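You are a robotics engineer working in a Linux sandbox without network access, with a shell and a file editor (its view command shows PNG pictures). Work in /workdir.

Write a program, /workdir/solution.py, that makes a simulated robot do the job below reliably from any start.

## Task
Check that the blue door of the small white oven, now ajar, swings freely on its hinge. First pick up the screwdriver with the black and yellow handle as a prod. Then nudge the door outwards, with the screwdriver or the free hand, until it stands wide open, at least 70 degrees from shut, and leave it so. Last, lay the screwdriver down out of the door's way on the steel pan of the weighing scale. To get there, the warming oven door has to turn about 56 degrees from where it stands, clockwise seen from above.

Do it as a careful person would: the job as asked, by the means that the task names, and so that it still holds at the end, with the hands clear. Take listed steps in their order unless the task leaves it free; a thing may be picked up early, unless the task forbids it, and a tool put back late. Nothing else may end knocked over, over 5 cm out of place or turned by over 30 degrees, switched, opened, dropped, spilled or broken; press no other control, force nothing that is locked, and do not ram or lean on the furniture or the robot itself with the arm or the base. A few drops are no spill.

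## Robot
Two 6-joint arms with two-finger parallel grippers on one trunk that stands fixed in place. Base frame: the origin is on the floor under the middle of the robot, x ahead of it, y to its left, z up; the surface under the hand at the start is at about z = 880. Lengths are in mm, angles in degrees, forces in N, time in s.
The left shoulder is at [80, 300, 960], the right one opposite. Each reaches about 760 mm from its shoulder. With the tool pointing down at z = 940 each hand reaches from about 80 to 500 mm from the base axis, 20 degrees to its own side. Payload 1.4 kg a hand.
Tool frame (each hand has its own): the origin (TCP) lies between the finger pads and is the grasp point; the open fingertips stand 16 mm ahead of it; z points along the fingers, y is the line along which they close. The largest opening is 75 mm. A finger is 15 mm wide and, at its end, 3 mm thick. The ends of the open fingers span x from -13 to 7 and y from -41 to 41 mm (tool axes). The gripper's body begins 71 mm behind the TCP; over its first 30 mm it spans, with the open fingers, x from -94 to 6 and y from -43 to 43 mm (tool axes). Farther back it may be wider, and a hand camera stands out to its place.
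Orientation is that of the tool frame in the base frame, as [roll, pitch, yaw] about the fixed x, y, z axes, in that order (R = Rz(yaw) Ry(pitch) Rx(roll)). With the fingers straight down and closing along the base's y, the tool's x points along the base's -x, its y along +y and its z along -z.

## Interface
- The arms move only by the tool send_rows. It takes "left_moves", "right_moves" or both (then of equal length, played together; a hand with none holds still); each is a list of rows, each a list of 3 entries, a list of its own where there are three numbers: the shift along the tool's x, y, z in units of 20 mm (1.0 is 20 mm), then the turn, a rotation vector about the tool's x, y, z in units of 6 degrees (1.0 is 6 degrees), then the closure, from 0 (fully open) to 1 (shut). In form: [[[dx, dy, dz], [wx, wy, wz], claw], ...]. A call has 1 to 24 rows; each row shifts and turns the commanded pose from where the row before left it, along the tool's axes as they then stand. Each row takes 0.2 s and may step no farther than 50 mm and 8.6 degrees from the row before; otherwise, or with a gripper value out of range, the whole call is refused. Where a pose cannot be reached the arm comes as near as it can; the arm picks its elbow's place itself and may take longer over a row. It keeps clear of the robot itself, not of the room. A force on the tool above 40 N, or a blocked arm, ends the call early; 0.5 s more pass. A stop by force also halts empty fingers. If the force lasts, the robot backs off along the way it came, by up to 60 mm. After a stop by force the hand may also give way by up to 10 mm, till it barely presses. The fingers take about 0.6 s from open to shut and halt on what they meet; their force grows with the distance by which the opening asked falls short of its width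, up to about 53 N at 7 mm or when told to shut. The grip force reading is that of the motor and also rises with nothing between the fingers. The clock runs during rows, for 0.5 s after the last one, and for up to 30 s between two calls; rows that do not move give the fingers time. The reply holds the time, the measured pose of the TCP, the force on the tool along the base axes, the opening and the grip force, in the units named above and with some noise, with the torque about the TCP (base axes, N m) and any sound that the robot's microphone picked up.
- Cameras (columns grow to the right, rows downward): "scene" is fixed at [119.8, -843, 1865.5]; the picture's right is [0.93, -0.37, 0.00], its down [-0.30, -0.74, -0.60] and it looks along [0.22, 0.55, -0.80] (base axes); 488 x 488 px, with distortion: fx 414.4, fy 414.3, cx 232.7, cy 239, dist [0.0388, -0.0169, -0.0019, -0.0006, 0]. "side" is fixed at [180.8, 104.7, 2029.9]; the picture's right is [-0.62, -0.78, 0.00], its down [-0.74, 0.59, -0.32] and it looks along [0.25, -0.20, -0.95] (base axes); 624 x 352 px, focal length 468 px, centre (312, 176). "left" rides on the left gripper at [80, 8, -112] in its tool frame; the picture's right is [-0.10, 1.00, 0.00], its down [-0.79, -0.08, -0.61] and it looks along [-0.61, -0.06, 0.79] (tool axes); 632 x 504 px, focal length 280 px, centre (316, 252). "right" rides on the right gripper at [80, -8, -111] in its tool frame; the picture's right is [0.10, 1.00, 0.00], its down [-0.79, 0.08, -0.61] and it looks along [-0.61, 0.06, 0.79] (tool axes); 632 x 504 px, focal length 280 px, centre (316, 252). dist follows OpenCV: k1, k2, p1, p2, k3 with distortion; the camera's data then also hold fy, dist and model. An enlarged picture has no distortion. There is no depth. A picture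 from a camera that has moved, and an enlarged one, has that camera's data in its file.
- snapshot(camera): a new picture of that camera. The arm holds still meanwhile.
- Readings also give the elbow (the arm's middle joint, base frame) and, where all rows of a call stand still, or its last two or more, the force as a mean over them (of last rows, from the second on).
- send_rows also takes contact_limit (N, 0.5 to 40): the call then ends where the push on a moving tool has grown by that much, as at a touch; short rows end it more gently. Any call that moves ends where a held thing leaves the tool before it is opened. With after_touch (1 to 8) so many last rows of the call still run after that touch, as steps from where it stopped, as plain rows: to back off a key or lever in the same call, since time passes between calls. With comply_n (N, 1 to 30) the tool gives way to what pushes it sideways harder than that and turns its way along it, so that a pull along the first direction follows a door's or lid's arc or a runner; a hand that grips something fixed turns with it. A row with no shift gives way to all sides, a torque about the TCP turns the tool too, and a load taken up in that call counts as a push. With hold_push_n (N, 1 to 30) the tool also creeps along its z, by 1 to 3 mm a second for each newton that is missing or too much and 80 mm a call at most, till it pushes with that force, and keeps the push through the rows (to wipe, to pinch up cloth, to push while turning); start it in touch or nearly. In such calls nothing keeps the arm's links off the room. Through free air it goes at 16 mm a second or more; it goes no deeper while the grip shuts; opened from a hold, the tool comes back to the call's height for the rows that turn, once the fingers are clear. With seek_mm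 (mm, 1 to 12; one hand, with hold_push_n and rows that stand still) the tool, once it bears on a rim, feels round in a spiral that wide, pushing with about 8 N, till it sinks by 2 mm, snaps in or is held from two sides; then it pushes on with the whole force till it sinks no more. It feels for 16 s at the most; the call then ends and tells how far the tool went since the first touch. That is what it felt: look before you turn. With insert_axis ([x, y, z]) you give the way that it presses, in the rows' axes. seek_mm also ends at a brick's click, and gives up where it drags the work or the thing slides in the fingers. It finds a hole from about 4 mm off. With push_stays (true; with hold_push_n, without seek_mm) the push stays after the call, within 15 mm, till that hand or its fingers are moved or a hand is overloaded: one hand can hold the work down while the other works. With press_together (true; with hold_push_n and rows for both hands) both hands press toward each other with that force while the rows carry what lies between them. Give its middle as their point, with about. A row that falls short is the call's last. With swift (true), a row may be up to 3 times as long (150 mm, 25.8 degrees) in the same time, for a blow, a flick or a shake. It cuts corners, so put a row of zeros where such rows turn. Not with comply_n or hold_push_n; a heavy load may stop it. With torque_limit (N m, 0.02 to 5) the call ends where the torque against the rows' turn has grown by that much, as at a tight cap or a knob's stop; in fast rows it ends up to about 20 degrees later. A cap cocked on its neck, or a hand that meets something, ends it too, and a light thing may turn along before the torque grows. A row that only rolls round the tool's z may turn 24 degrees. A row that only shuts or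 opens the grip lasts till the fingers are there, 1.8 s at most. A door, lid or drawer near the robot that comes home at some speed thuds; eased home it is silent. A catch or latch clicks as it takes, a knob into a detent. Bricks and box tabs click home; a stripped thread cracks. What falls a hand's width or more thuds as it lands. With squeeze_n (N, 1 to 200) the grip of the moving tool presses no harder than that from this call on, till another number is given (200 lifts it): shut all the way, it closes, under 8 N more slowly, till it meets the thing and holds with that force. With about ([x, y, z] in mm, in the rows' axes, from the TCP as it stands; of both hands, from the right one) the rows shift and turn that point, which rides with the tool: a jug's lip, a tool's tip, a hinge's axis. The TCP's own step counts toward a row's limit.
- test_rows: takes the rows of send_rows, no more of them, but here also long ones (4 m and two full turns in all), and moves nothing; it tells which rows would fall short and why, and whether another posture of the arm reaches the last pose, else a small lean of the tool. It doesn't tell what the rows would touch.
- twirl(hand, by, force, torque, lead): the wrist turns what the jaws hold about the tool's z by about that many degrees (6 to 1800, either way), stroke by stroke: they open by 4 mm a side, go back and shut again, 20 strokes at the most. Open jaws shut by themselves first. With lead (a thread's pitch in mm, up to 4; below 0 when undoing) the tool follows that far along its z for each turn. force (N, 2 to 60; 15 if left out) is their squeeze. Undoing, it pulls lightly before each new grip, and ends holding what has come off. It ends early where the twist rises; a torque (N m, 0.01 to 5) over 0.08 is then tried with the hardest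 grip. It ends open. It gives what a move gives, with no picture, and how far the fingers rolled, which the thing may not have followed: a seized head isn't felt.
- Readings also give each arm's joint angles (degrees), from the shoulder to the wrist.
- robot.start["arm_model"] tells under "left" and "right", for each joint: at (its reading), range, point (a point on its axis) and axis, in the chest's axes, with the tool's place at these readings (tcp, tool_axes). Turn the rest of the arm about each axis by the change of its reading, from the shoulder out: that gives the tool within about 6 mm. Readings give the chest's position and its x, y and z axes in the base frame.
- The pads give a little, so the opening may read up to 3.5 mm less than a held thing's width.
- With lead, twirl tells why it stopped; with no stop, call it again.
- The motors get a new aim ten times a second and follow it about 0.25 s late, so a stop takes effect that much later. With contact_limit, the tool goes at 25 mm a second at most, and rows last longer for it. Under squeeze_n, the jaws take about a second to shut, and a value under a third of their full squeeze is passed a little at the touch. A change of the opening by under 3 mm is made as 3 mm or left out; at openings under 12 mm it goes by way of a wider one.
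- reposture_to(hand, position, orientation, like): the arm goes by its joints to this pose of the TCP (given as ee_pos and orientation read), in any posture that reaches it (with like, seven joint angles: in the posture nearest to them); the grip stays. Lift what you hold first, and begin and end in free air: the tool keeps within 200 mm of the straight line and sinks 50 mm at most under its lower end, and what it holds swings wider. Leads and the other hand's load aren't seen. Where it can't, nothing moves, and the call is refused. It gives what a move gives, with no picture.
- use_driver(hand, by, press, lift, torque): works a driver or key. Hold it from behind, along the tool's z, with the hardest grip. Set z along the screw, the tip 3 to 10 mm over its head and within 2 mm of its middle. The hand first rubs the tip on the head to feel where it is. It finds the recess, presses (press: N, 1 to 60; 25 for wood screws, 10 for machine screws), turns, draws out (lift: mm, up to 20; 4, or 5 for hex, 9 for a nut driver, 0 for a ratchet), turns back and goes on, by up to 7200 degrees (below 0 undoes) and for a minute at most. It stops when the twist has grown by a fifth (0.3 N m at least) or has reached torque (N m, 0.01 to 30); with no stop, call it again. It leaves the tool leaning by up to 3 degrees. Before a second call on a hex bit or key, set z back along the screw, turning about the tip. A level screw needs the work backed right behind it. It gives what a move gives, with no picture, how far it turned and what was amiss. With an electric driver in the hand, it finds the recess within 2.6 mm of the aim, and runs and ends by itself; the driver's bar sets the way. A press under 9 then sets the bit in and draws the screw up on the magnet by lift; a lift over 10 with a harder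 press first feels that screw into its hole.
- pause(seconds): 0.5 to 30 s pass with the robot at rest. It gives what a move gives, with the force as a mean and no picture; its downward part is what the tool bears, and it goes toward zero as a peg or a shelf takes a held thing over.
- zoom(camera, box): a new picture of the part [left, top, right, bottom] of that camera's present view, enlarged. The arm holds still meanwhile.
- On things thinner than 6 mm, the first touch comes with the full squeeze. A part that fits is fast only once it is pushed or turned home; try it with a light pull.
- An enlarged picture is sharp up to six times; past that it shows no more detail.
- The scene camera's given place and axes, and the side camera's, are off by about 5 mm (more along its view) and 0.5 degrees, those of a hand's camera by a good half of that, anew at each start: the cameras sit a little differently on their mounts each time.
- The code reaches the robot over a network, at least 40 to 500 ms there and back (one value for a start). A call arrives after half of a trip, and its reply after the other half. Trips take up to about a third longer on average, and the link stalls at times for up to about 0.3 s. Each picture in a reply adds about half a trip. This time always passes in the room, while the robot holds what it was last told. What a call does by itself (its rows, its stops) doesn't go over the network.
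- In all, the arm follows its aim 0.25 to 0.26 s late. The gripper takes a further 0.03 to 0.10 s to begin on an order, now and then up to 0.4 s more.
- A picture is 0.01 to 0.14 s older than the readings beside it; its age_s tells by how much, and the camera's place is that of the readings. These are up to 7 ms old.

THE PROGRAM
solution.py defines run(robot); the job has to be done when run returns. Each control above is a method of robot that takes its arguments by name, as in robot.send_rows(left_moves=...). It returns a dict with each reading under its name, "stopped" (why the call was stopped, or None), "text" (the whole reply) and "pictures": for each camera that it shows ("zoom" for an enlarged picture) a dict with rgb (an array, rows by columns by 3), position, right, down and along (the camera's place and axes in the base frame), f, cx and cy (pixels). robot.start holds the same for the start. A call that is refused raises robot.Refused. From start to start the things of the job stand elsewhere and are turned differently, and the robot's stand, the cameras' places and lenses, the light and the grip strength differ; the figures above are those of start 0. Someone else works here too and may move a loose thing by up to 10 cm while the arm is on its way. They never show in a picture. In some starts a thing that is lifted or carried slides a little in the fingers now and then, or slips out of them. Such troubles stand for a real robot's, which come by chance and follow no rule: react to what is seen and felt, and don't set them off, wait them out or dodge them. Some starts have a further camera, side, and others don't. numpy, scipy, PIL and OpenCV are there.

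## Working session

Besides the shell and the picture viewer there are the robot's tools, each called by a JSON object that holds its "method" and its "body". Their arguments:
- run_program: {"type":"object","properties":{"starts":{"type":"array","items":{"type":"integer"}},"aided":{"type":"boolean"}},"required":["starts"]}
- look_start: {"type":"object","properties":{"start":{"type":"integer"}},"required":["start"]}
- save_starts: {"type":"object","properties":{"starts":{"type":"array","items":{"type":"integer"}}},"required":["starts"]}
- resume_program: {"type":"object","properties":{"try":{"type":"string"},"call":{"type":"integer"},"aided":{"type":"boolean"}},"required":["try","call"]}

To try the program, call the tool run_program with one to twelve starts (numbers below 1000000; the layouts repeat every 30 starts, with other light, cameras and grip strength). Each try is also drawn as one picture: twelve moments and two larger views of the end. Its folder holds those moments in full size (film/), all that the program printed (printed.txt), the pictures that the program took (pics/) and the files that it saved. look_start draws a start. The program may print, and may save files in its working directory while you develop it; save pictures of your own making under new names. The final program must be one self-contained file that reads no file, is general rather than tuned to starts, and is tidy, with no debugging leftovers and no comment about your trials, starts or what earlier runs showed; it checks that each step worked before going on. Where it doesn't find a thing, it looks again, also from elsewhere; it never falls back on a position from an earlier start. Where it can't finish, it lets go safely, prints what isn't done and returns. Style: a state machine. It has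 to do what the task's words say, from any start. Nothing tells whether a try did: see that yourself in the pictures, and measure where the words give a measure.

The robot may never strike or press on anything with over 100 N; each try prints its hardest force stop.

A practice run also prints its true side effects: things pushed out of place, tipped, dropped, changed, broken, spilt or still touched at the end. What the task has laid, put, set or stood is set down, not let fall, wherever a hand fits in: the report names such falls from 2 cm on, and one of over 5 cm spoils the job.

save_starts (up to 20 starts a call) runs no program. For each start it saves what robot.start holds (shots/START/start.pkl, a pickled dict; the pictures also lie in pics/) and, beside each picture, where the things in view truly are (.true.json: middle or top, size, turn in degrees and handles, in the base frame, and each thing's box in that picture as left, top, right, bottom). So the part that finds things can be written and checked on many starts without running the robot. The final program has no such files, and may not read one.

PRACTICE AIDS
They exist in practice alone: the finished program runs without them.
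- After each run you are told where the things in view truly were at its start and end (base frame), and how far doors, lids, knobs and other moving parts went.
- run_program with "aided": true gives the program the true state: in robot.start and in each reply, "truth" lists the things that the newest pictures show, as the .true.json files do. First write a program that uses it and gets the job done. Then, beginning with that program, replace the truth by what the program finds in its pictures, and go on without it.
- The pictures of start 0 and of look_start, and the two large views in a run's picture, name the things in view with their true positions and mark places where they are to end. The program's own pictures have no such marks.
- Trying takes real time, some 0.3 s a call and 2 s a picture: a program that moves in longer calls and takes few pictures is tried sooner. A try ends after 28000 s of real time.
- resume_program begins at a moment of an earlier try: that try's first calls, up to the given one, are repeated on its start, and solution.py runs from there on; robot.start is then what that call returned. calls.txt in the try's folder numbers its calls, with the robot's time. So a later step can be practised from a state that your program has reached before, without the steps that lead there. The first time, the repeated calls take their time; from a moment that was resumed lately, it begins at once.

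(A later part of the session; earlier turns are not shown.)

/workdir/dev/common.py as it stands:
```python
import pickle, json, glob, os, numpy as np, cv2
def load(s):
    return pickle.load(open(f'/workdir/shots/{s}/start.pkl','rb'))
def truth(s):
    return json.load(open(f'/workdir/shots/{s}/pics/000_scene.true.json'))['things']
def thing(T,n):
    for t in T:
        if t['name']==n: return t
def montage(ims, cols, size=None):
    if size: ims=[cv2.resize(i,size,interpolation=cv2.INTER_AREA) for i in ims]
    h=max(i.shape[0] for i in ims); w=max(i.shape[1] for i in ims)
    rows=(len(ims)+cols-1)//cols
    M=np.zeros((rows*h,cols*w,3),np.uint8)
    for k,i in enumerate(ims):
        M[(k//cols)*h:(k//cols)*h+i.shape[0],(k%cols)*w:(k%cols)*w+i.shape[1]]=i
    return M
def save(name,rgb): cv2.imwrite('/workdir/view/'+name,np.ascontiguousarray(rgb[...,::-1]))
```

View /workdir/view/scene0.png

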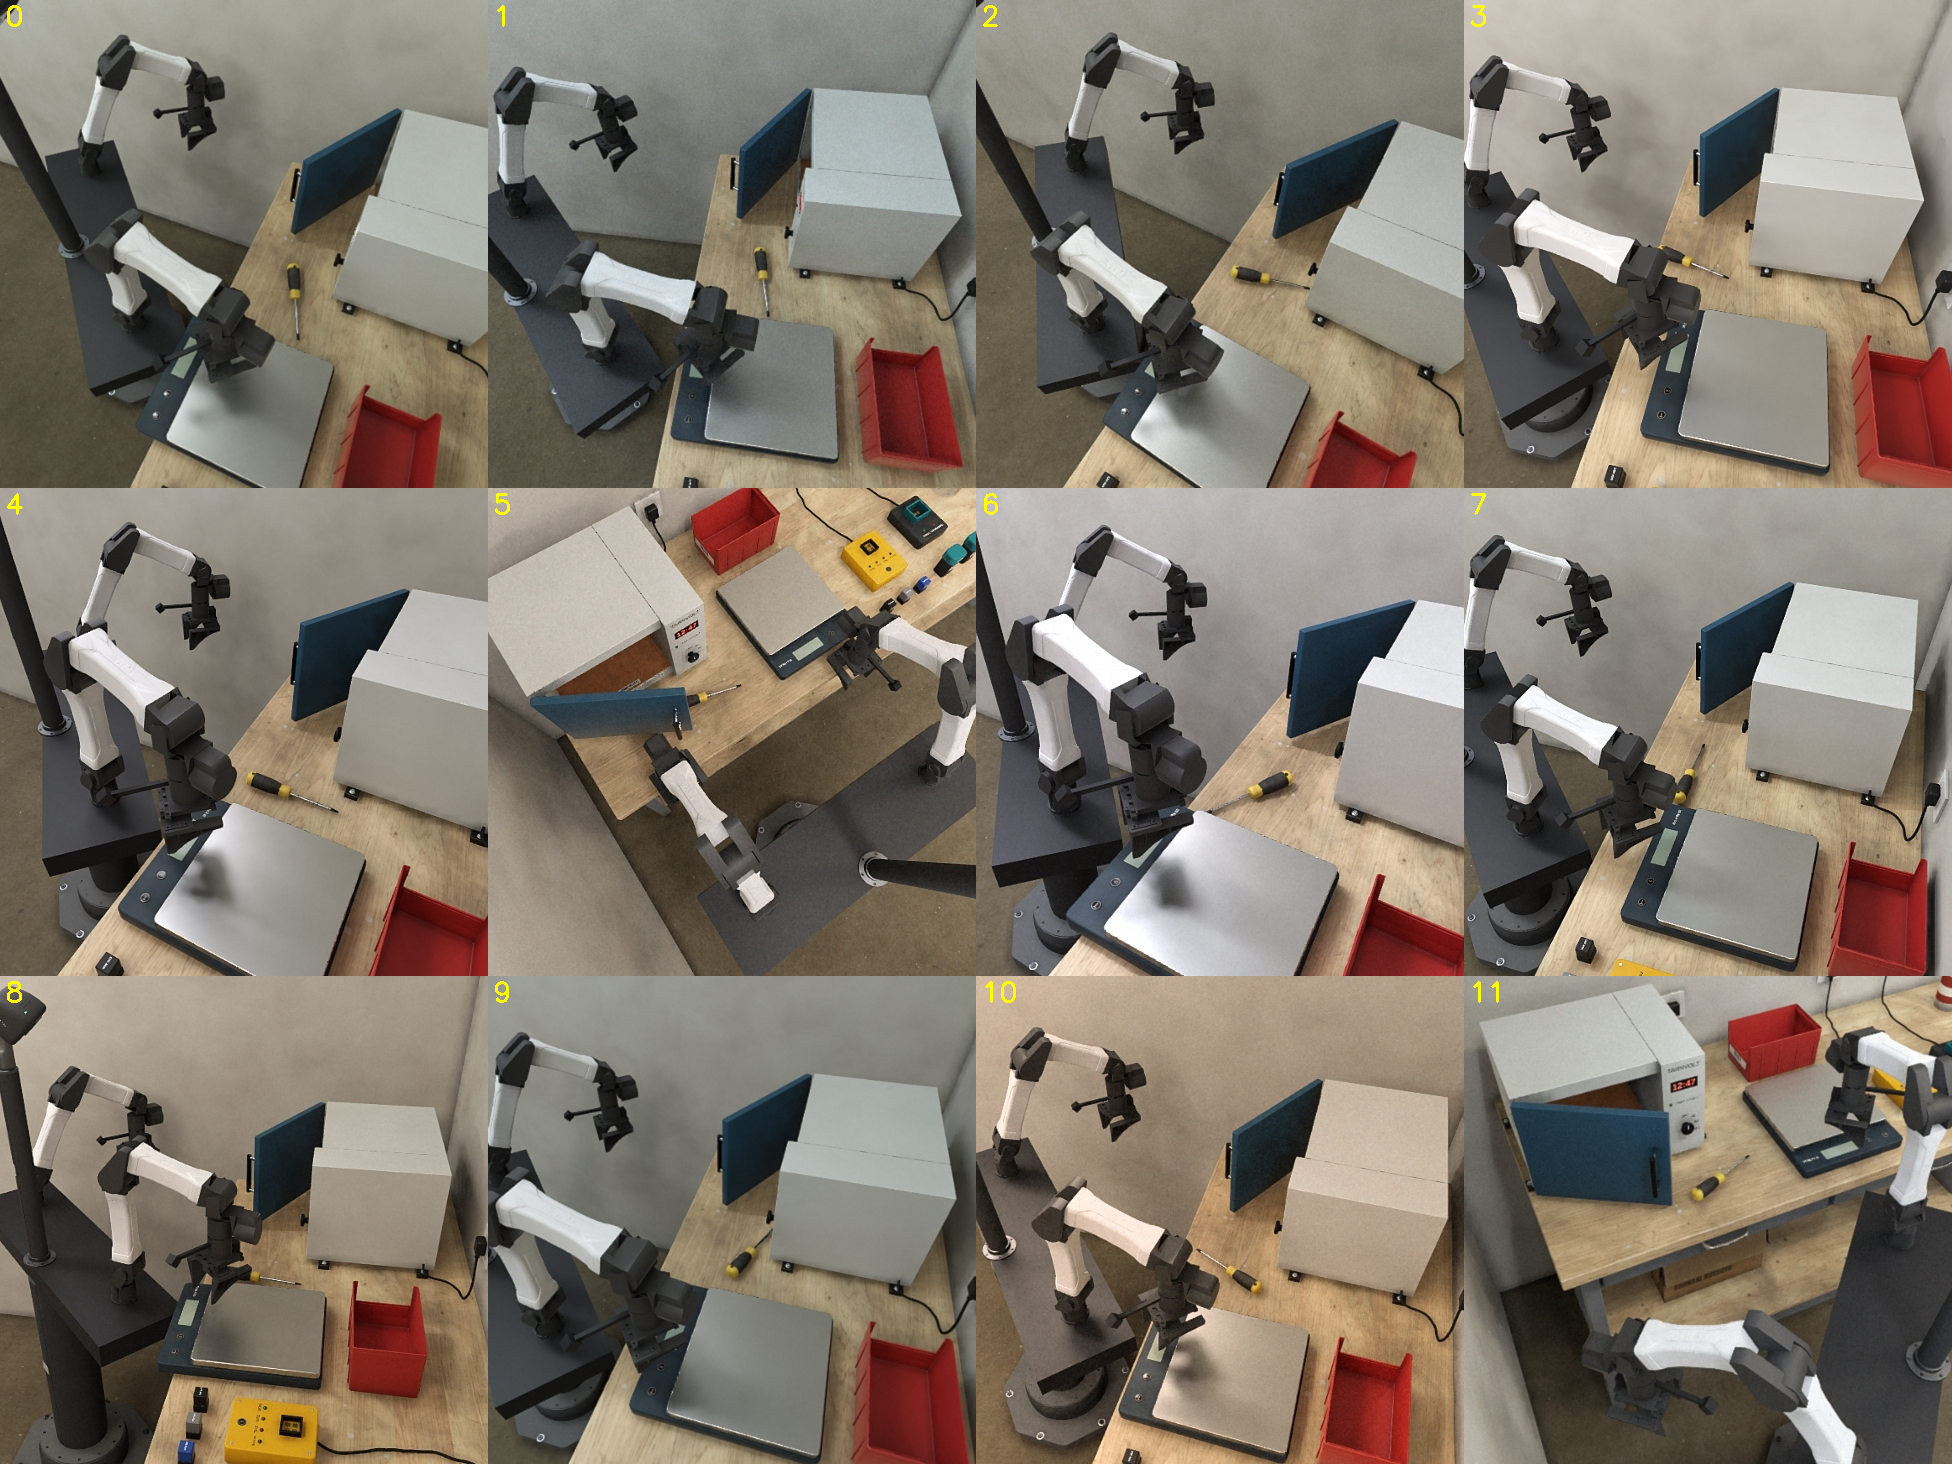

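View /workdir/view/side0.png

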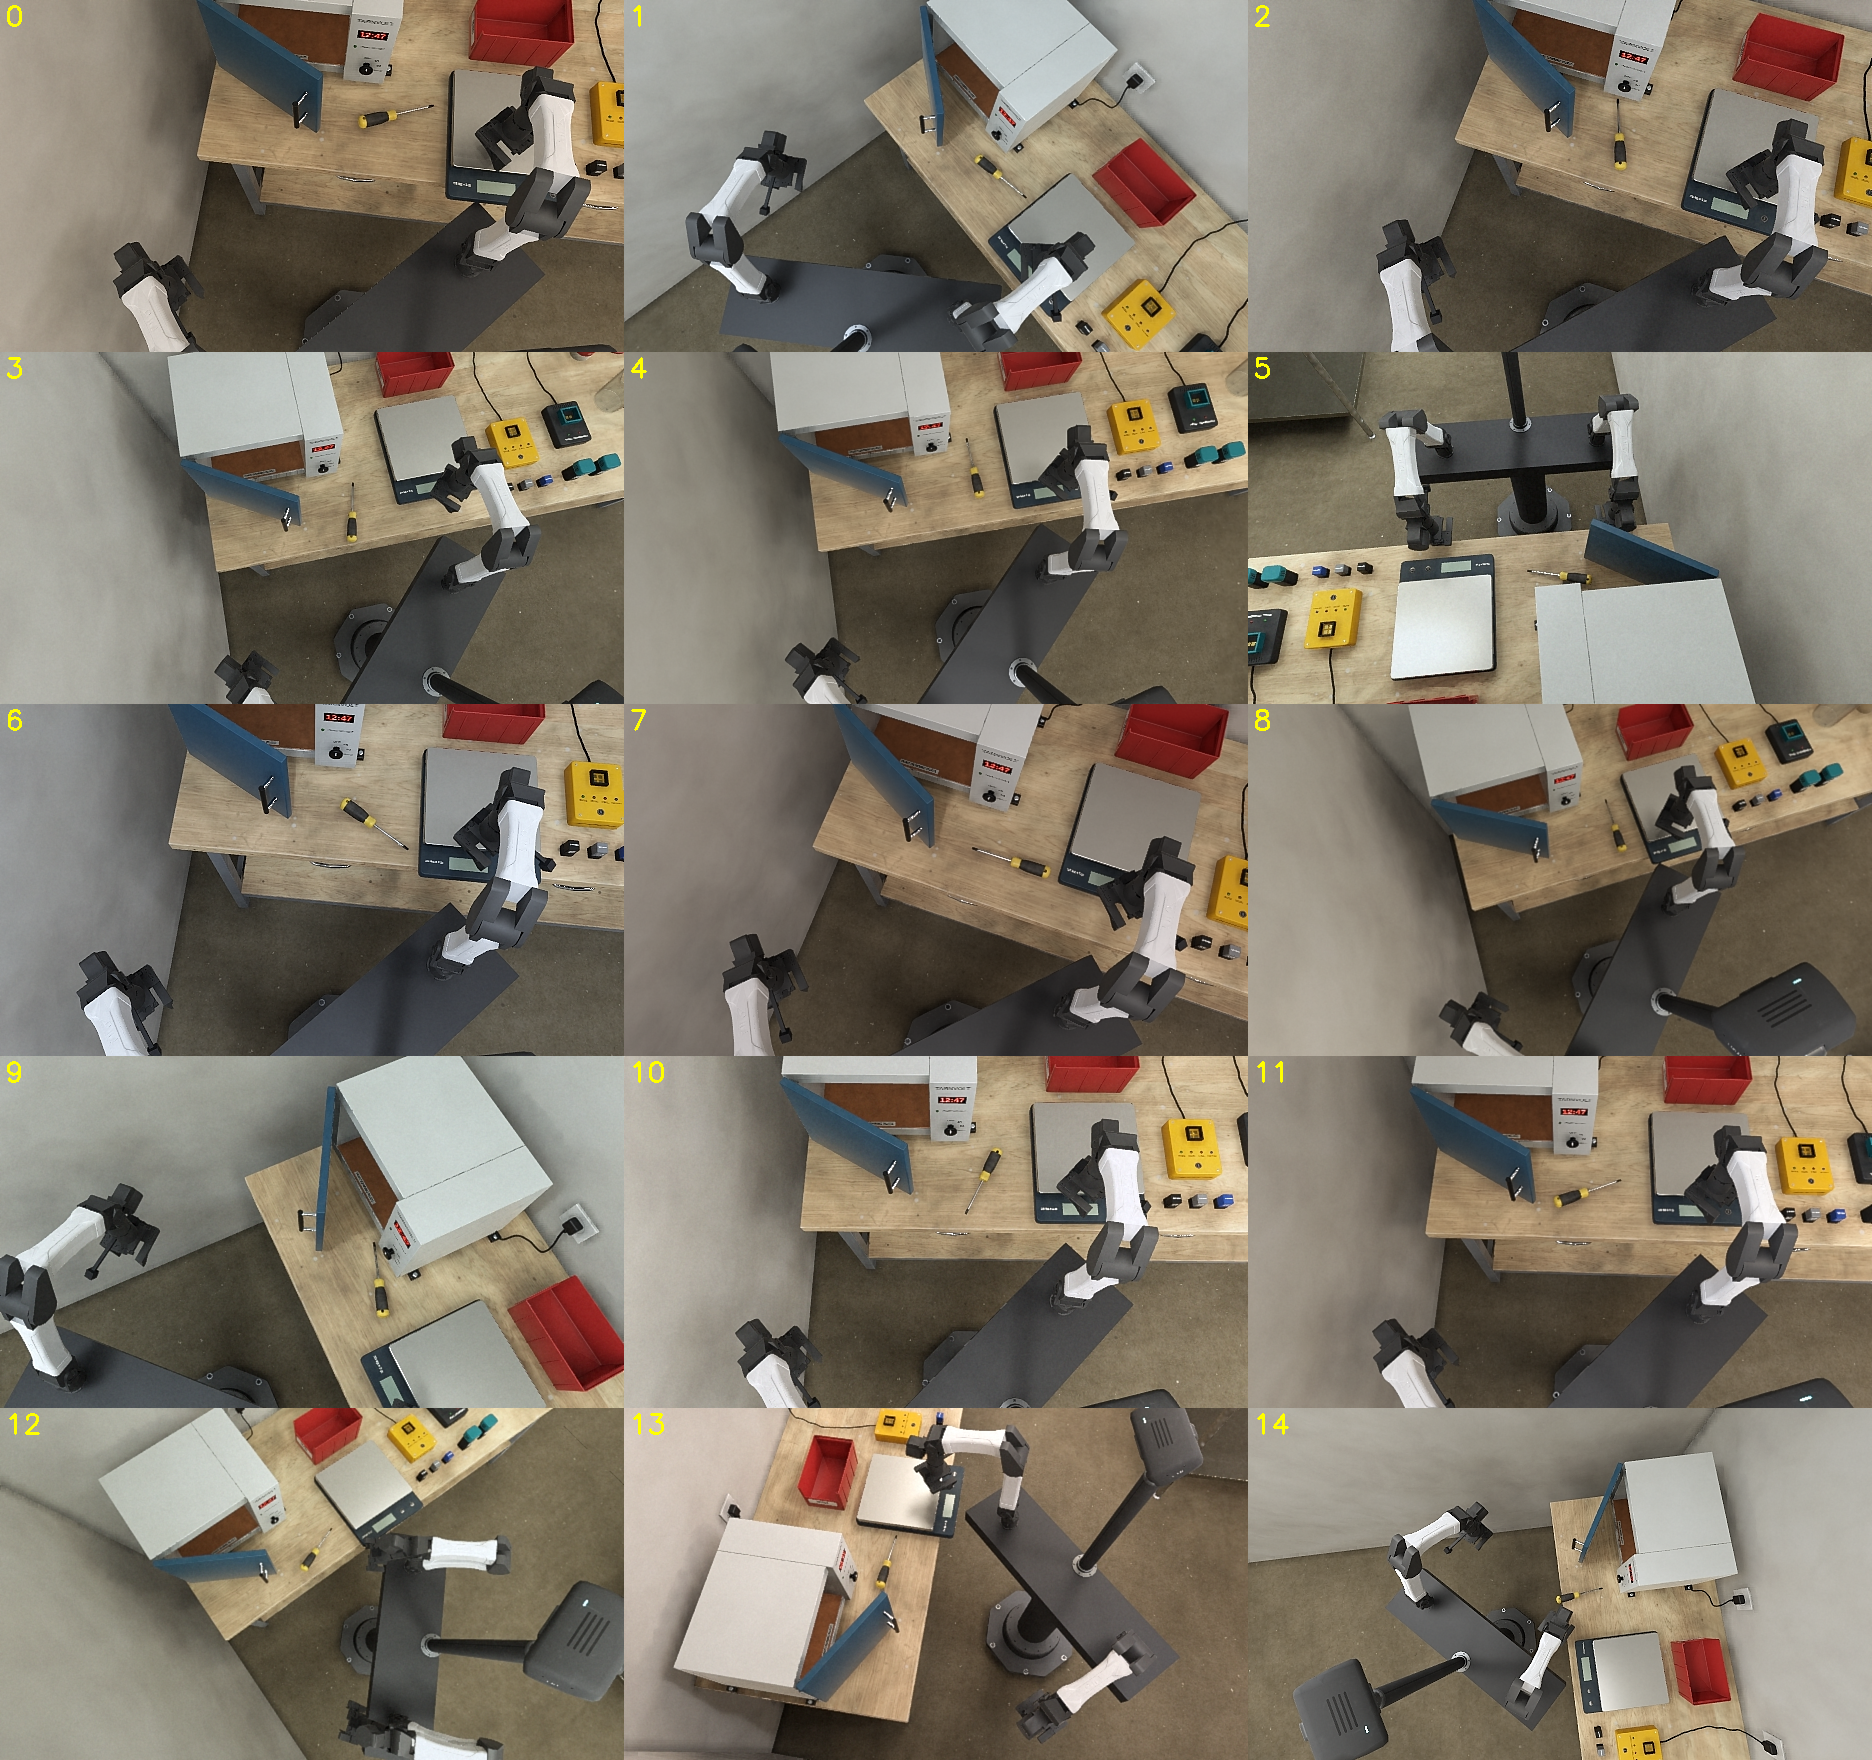

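View /workdir/view/scene12.png

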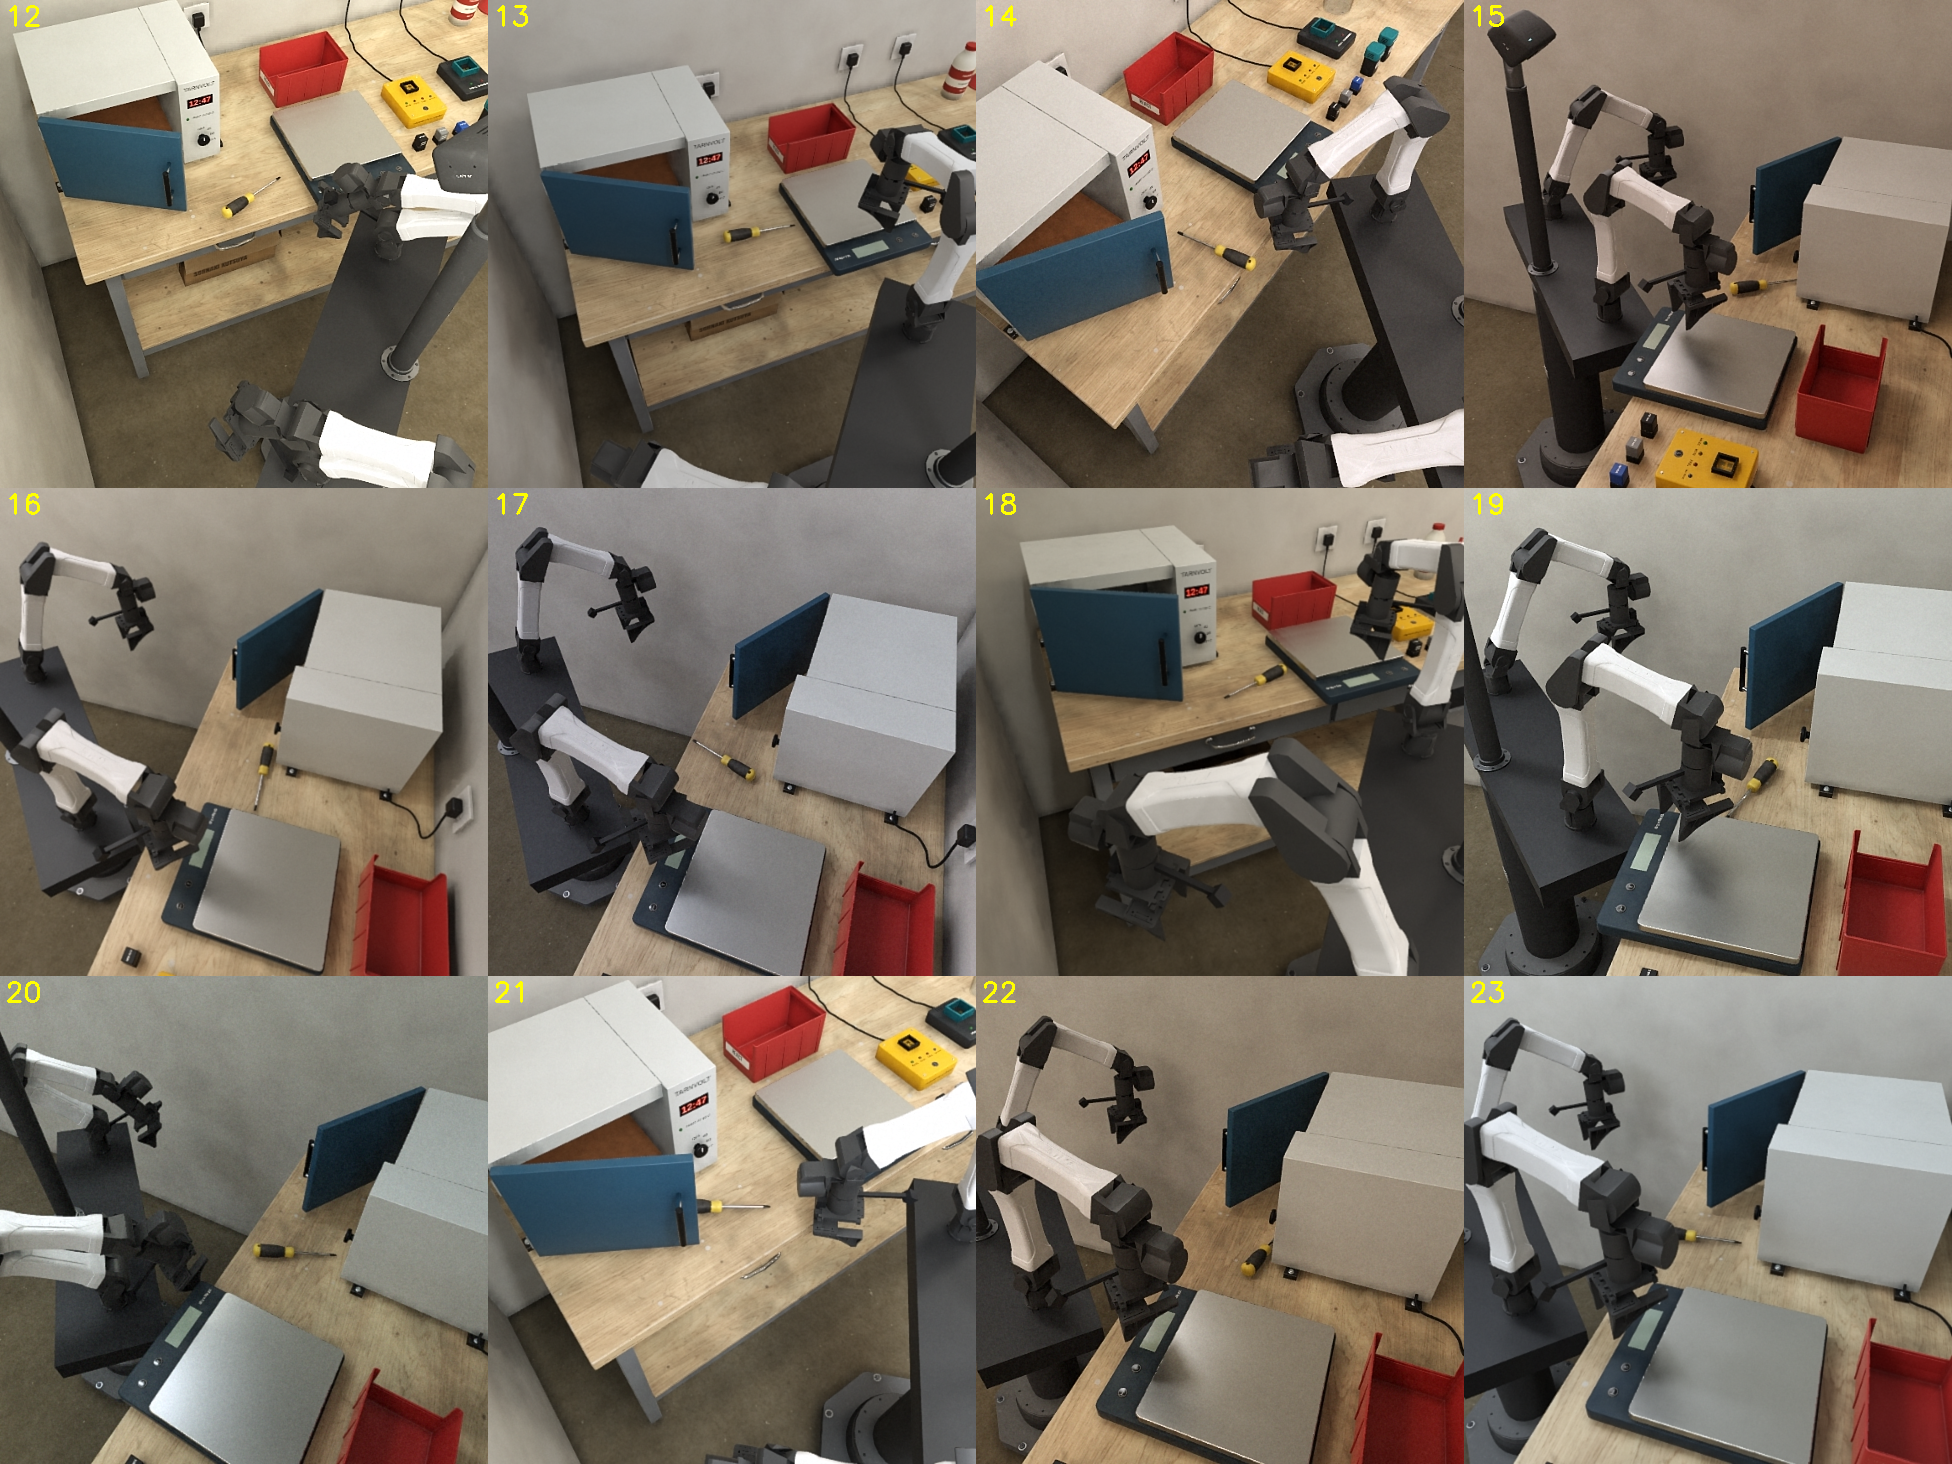

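View /workdir/view/scene24.png

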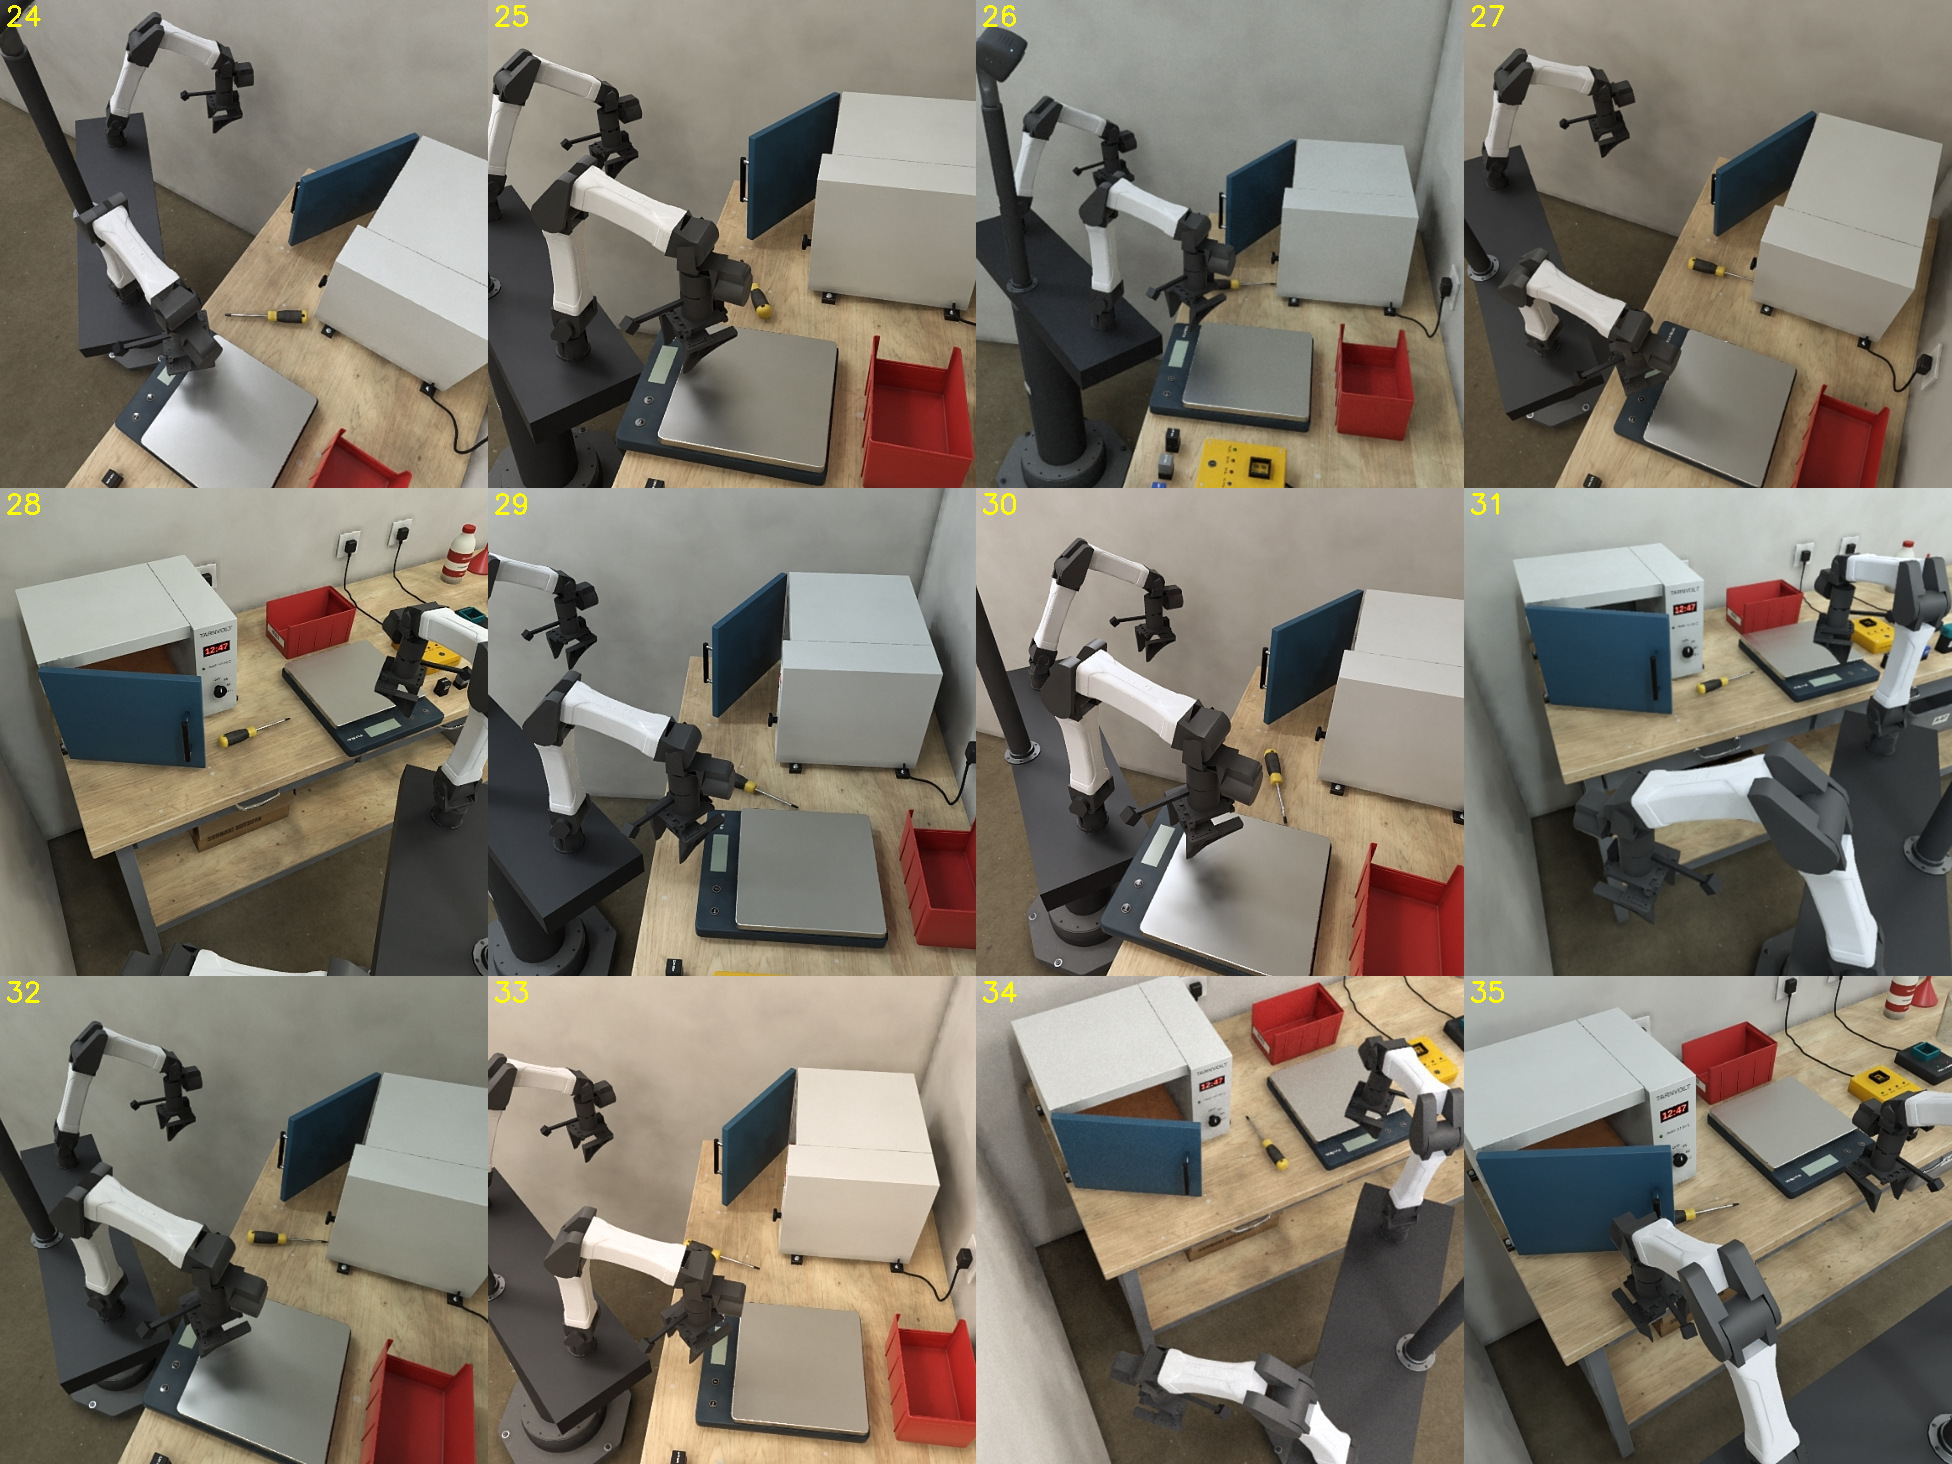

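View /workdir/view/side15.png

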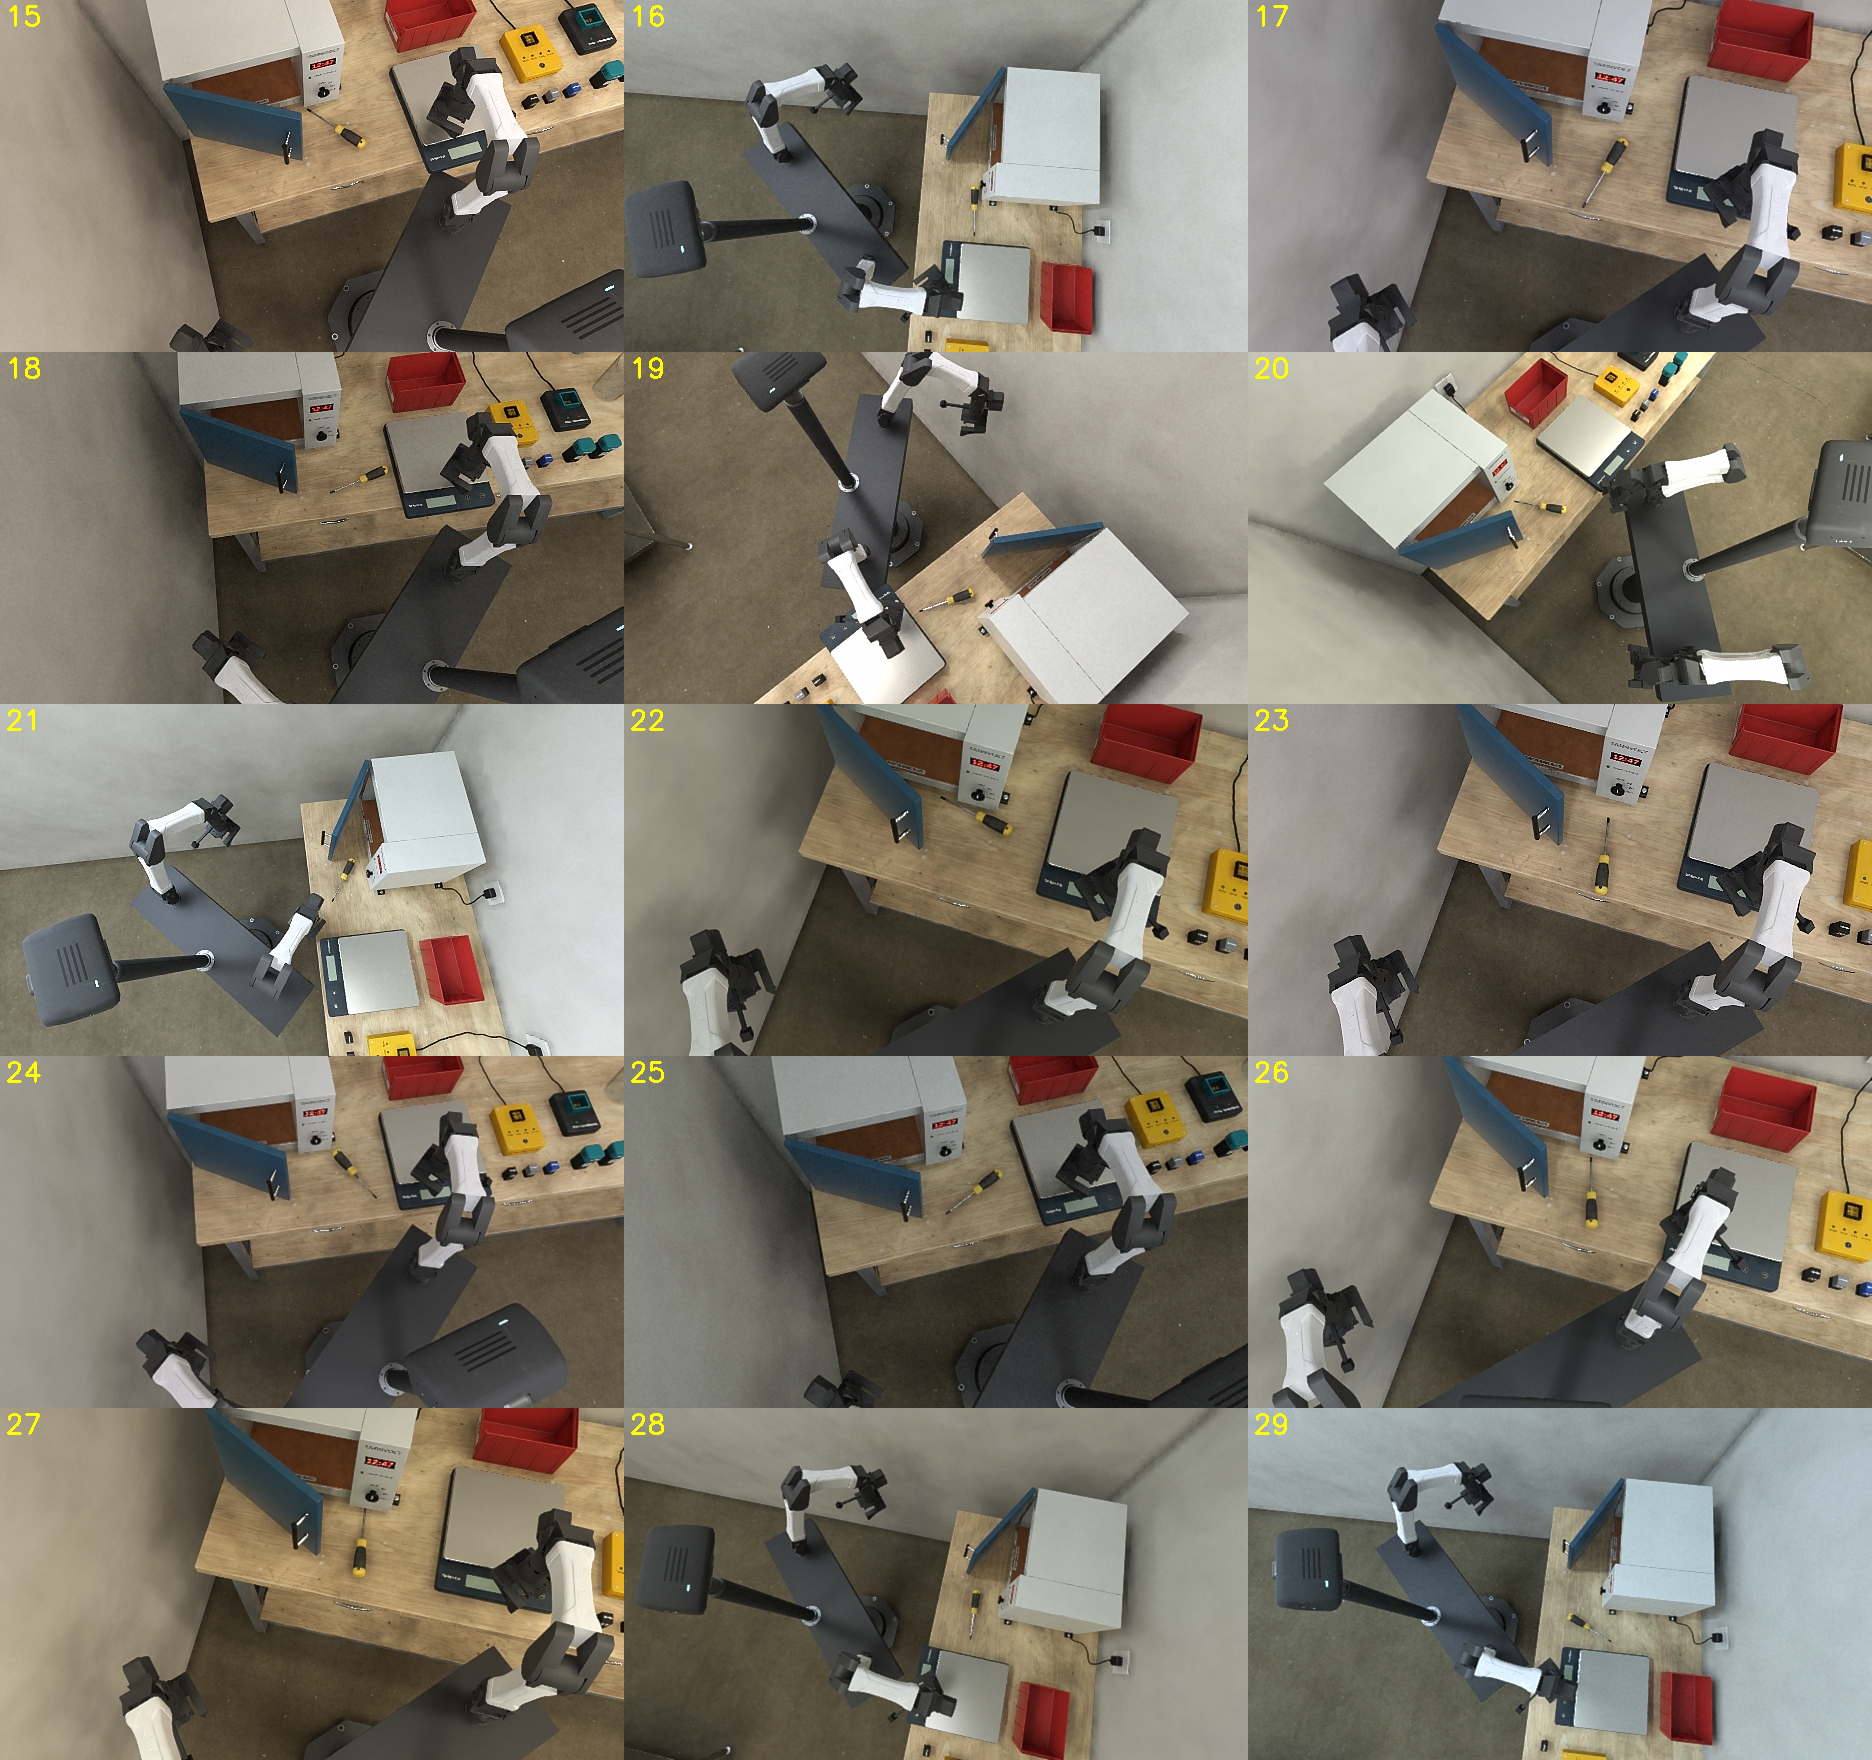

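```bash
cd /workdir/dev; cat > kin0.py <<'E'
from common import *
from scipy.spatial.transform import Rotation as Ro
np.set_printoptions(precision=2,suppress=True,linewidth=160)
def fk(m,q):
    R=np.eye(3);t=np.zeros(3);pts=[];axs=[]
    for i in range(7):
        a=np.array(m['axis'][i]);p=np.array(m['point'][i])
        pts.append(R@p+t);axs.append(R@a)
        if i==2: continue
        Ri=Ro.from_rotvec(a/np.linalg.norm(a)*np.radians(q[i]-m['at'][i])).as_matrix()
        t=R@(p-Ri@p)+t;R=R@Ri
    return R@np.array(m['tcp'])+t,R@np.array(m['tool_axes']).T,np.array(pts),np.array(axs)
for s in [0,5,12,20]:
    d=load(s)
    for h in ['left','right']:
        m=d['arm_model'][h]
        p,R,pts,axs=fk(m,[0,0,0,90,0,90,0])
        print(s,h,p,'\n',R.ravel(),'\n',pts.ravel(),'\n',axs.ravel())
        print('   ',d[h+'_joint angles'],d[h+'_orientation'],d[h+'_ee_pos'],m['tcp'],d['chest position'])
E
python3 kin0.py
python3 -c "
from common import *
for s in range(30):
    T=truth(s);do=thing(T,'warming oven door');di=thing(T,'warming oven dial');P=np.array(do['pivot'][:2]);n=-np.array(di['axis'][:2]);n/=np.linalg.norm(n);u=np.array([-n[1],n[0]])
    f=lambda p:'(%4.0f,%4.0f)'%((np.array(p[:2])-P)@u,(np.array(p[:2])-P)@n)
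    sd=thing(T,'flat screwdriver');pan=thing(T,'parts scale pan');b=thing(T,'red reject bin')
    print(s,'Rsh',f([60,-300]),'Lsh',f([60,300]),'handle',f(sd['handles'][0]),'yaw %4.0f'%((sd['yaw']-np.degrees(np.arctan2(u[1],u[0]))+180)%360-180),'reach %.0f'%np.hypot(sd['handles'][0][0]-60,sd['handles'][0][1]+300),'pan',f(pan['top']),'dial',f(di['pivot']),'bin',b and f(b['centre']),'dh',f(do['handles'][0]))
"
```

```text
0 left [565.32 299.99 279.95] 
 [-0. -0.  1.  0.  1.  0. -1.  0. -0.] 
 [ 60.   300.   -40.9   80.   299.97   0.    80.   299.97   0.    80.01 299.96 264.04 325.05 299.94 323.99 399.05 299.97 363.44 434.35 300.02 323.98] 
 [ 0.  0. -1.  0.  1.  0.  0.  0.  0.  0.  1. -0.  0.  1. -0.  0. -0.  1. -1. -0.  0.]
    [-0.1, 26.6, 0.0, 93.1, 59.7, 89.5, -0.3] [-179.5, 0.6, 179.8] [399.4, 299.5, 885.8] [399.3, 299.5, -74.2] [-0.0, 0.1, 959.9]
0 right [ 565.36 -299.99  279.93] 
 [ 0. -0.  1.  0.  1.  0. -1.  0. -0.] 
 [  60.   -300.    -40.9    80.   -299.91    0.     80.   -299.91    0.     79.98 -299.97  264.    325.06 -299.97  324.06  399.08 -300.04  363.48  434.37
 -299.97  324.02] 
 [ 0.  0.  1. -0.  1.  0.  0.  0.  0. -0.  1. -0. -0.  1. -0. -0.  0. -1.  1.  0. -0.]
    [-53.4, 2.2, 0.0, 102.4, 76.2, 89.8, -53.2] [179.2, -0.4, 179.9] [182.6, -523.5, 980.2] [182.8, -523.5, 20.1] [-0.0, 0.1, 959.9]
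5 left [565.3  300.01 280.04] 
 [ 0.  0.  1.  0.  1. -0. -1.  0.  0.] 
 [ 60.   300.   -40.9   80.   299.99   0.    80.   299.99   0.    79.96 299.96 263.99 324.98 300.01 324.01 398.96 299.99 363.46 434.28 299.96 324.  ] 
 [ 0.  0. -1.  0.  1.  0.  0.  0.  0.  0.  1. -0.  0.  1. -0. -0.  0.  1. -1.  0. -0.]
    [0.3, 26.7, 0.0, 93.2, 60.0, 90.4, -0.3] [179.6, 0.1, 179.4] [397.6, 299.9, 885.2] [397.5, 299.8, -74.8] [-0.0, -0.0, 959.8]
5 right [ 565.32 -300.04  279.98] 
 [-0.  0.  1.  0.  1. -0. -1.  0. -0.] 
 [  60.   -300.    -40.9    80.   -300.02    0.     80.   -300.02    0.     79.95 -300.01  264.04  325.02 -299.99  324.03  399.01 -300.03  363.46  434.32
 -299.98  323.98] 
 [ 0.  0.  1.  0.  1.  0.  0.  0.  0.  0.  1.  0.  0.  1.  0. -0.  0. -1.  1. -0. -0.]
    [-0.2, 26.7, 0.0, 93.4, 59.8, 89.5, -0.2] [179.5, 0.1, 180.0] [397.4, -300.2, 884.2] [397.4, -300.3, -75.6] [-0.0, -0.0, 959.8]
12 left [565.3  299.94 280.02] 
 [ 0.  0.  1.  0.  1. -0. -1. -0.  0.] 
 [ 60.   300.   -40.9   80.   299.91   0.    80.   299.91   0.    80.06 299.99 263.96 324.99 299.92 323.93 399.02 299.96 363.43 434.29 299.97 323.98] 
 [ 0.  0. -1.  0.  1.  0.  0.  0.  0.  0.  1. -0.  0.  1. -0. -0. -0.  1. -1.  0. -0.]
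    [0.0, -51.4, 0.0, 163.2, 27.2, 90.9, -15.3] [166.2, 39.1, 160.1] [249.2, 314.2, 880.9] [249.2, 314.2, -79.3] [0.1, 0.0, 960.0]
12 right [ 565.31 -300.11  279.94] 
 [-0.  0.  1. -0.  1. -0. -1.  0. -0.] 
 [  60.   -300.    -40.9    80.   -299.99    0.     80.   -299.99    0.     79.99 -300.    263.99  325.07 -300.06  323.98  398.98 -300.09  363.44  434.33
 -300.02  323.88] 
 [ 0.  0.  1.  0.  1.  0.  0.  0.  0.  0.  1.  0.  0.  1. -0. -0. -0. -1.  1. -0. -0.]
    [0.8, -50.9, 0.0, 163.4, 28.9, 87.8, -16.0] [-169.6, 37.5, -158.8] [241.8, -303.2, 874.2] [241.9, -303.1, -86.0] [0.1, 0.0, 960.0]
20 left [565.27 299.96 280.13] 
 [ 0. -0.  1.  0.  1. -0. -1.  0.  0.] 
 [ 60.   300.   -40.9   80.   299.93   0.    80.   299.93   0.    79.99 299.96 263.98 324.99 299.9  323.99 398.98 299.93 363.5  434.22 300.01 324.03] 
 [ 0.  0. -1.  0.  1.  0.  0.  0.  0.  0.  1.  0.  0.  1.  0. -0.  0.  1. -1.  0. -0.]
    [0.1, -51.9, 0.0, 164.1, 28.9, 89.9, -16.4] [167.3, 37.1, 159.2] [239.7, 311.4, 872.1] [239.8, 311.6, -87.8] [-0.1, 0.0, 960.1]
20 right [ 565.29 -300.    280.08] 
 [ 0. -0.  1. -0.  1. -0. -1. -0.  0.] 
 [  60.   -300.    -40.9    80.   -300.01   -0.     80.   -300.01   -0.     79.94 -299.99  263.99  324.98 -300.01  324.12  398.98 -300.01  363.53  434.3
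 -300.06  324.03] 
 [ 0.  0.  1.  0.  1.  0.  0.  0.  0.  0.  1. -0.  0.  1. -0.  0.  0. -1.  1. -0.  0.]
    [0.9, -51.1, 0.0, 163.5, 29.2, 88.4, -15.0] [-169.9, 37.2, -160.1] [239.7, -303.9, 872.8] [239.9, -303.9, -87.3] [-0.1, 0.0, 960.1]
0 Rsh ( 699, 463) Lsh ( 275, 887) handle ( 438, 114) yaw   23 reach 436 pan ( 780,  97) dial ( 395,   8) bin ( 799,-178) dh ( 239, 195)
1 Rsh ( 750, 464) Lsh ( 325, 888) handle ( 443,  85) yaw   11 reach 488 pan ( 780,  35) dial ( 395,   8) bin None dh ( 239, 197)
2 Rsh ( 750, 464) Lsh ( 325, 888) handle ( 436, 173) yaw  108 reach 427 pan ( 780,  59) dial ( 395,   8) bin ( 800,-217) dh ( 239, 197)
3 Rsh ( 750, 464) Lsh ( 325, 888) handle ( 457, 216) yaw   76 reach 383 pan ( 779, -47) dial ( 395,   8) bin None dh ( 239, 197)
4 Rsh ( 699, 463) Lsh ( 275, 887) handle ( 528, 136) yaw   92 reach 370 pan ( 779,  25) dial ( 395,   8) bin None dh ( 239, 195)
5 Rsh ( 780, 658) Lsh ( 180, 658) handle ( 324,  94) yaw  -14 reach 725 pan ( 741, -17) dial ( 395,   9) bin None dh ( 239, 196)Traceback (most recent call last):
  File "<string>", line 4, in <module>
    T=truth(s);do=thing(T,'warming oven door');di=thing(T,'warming oven dial');P=np.array(do['pivot'][:2]);n=-np.array(di['axis'][:2]);n/=np.linalg.norm(n);u=np.array([-n[1],n[0]])
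                                                                                                                       ~~^^^^^^^^
TypeError: 'NoneType' object is not subscriptable
```

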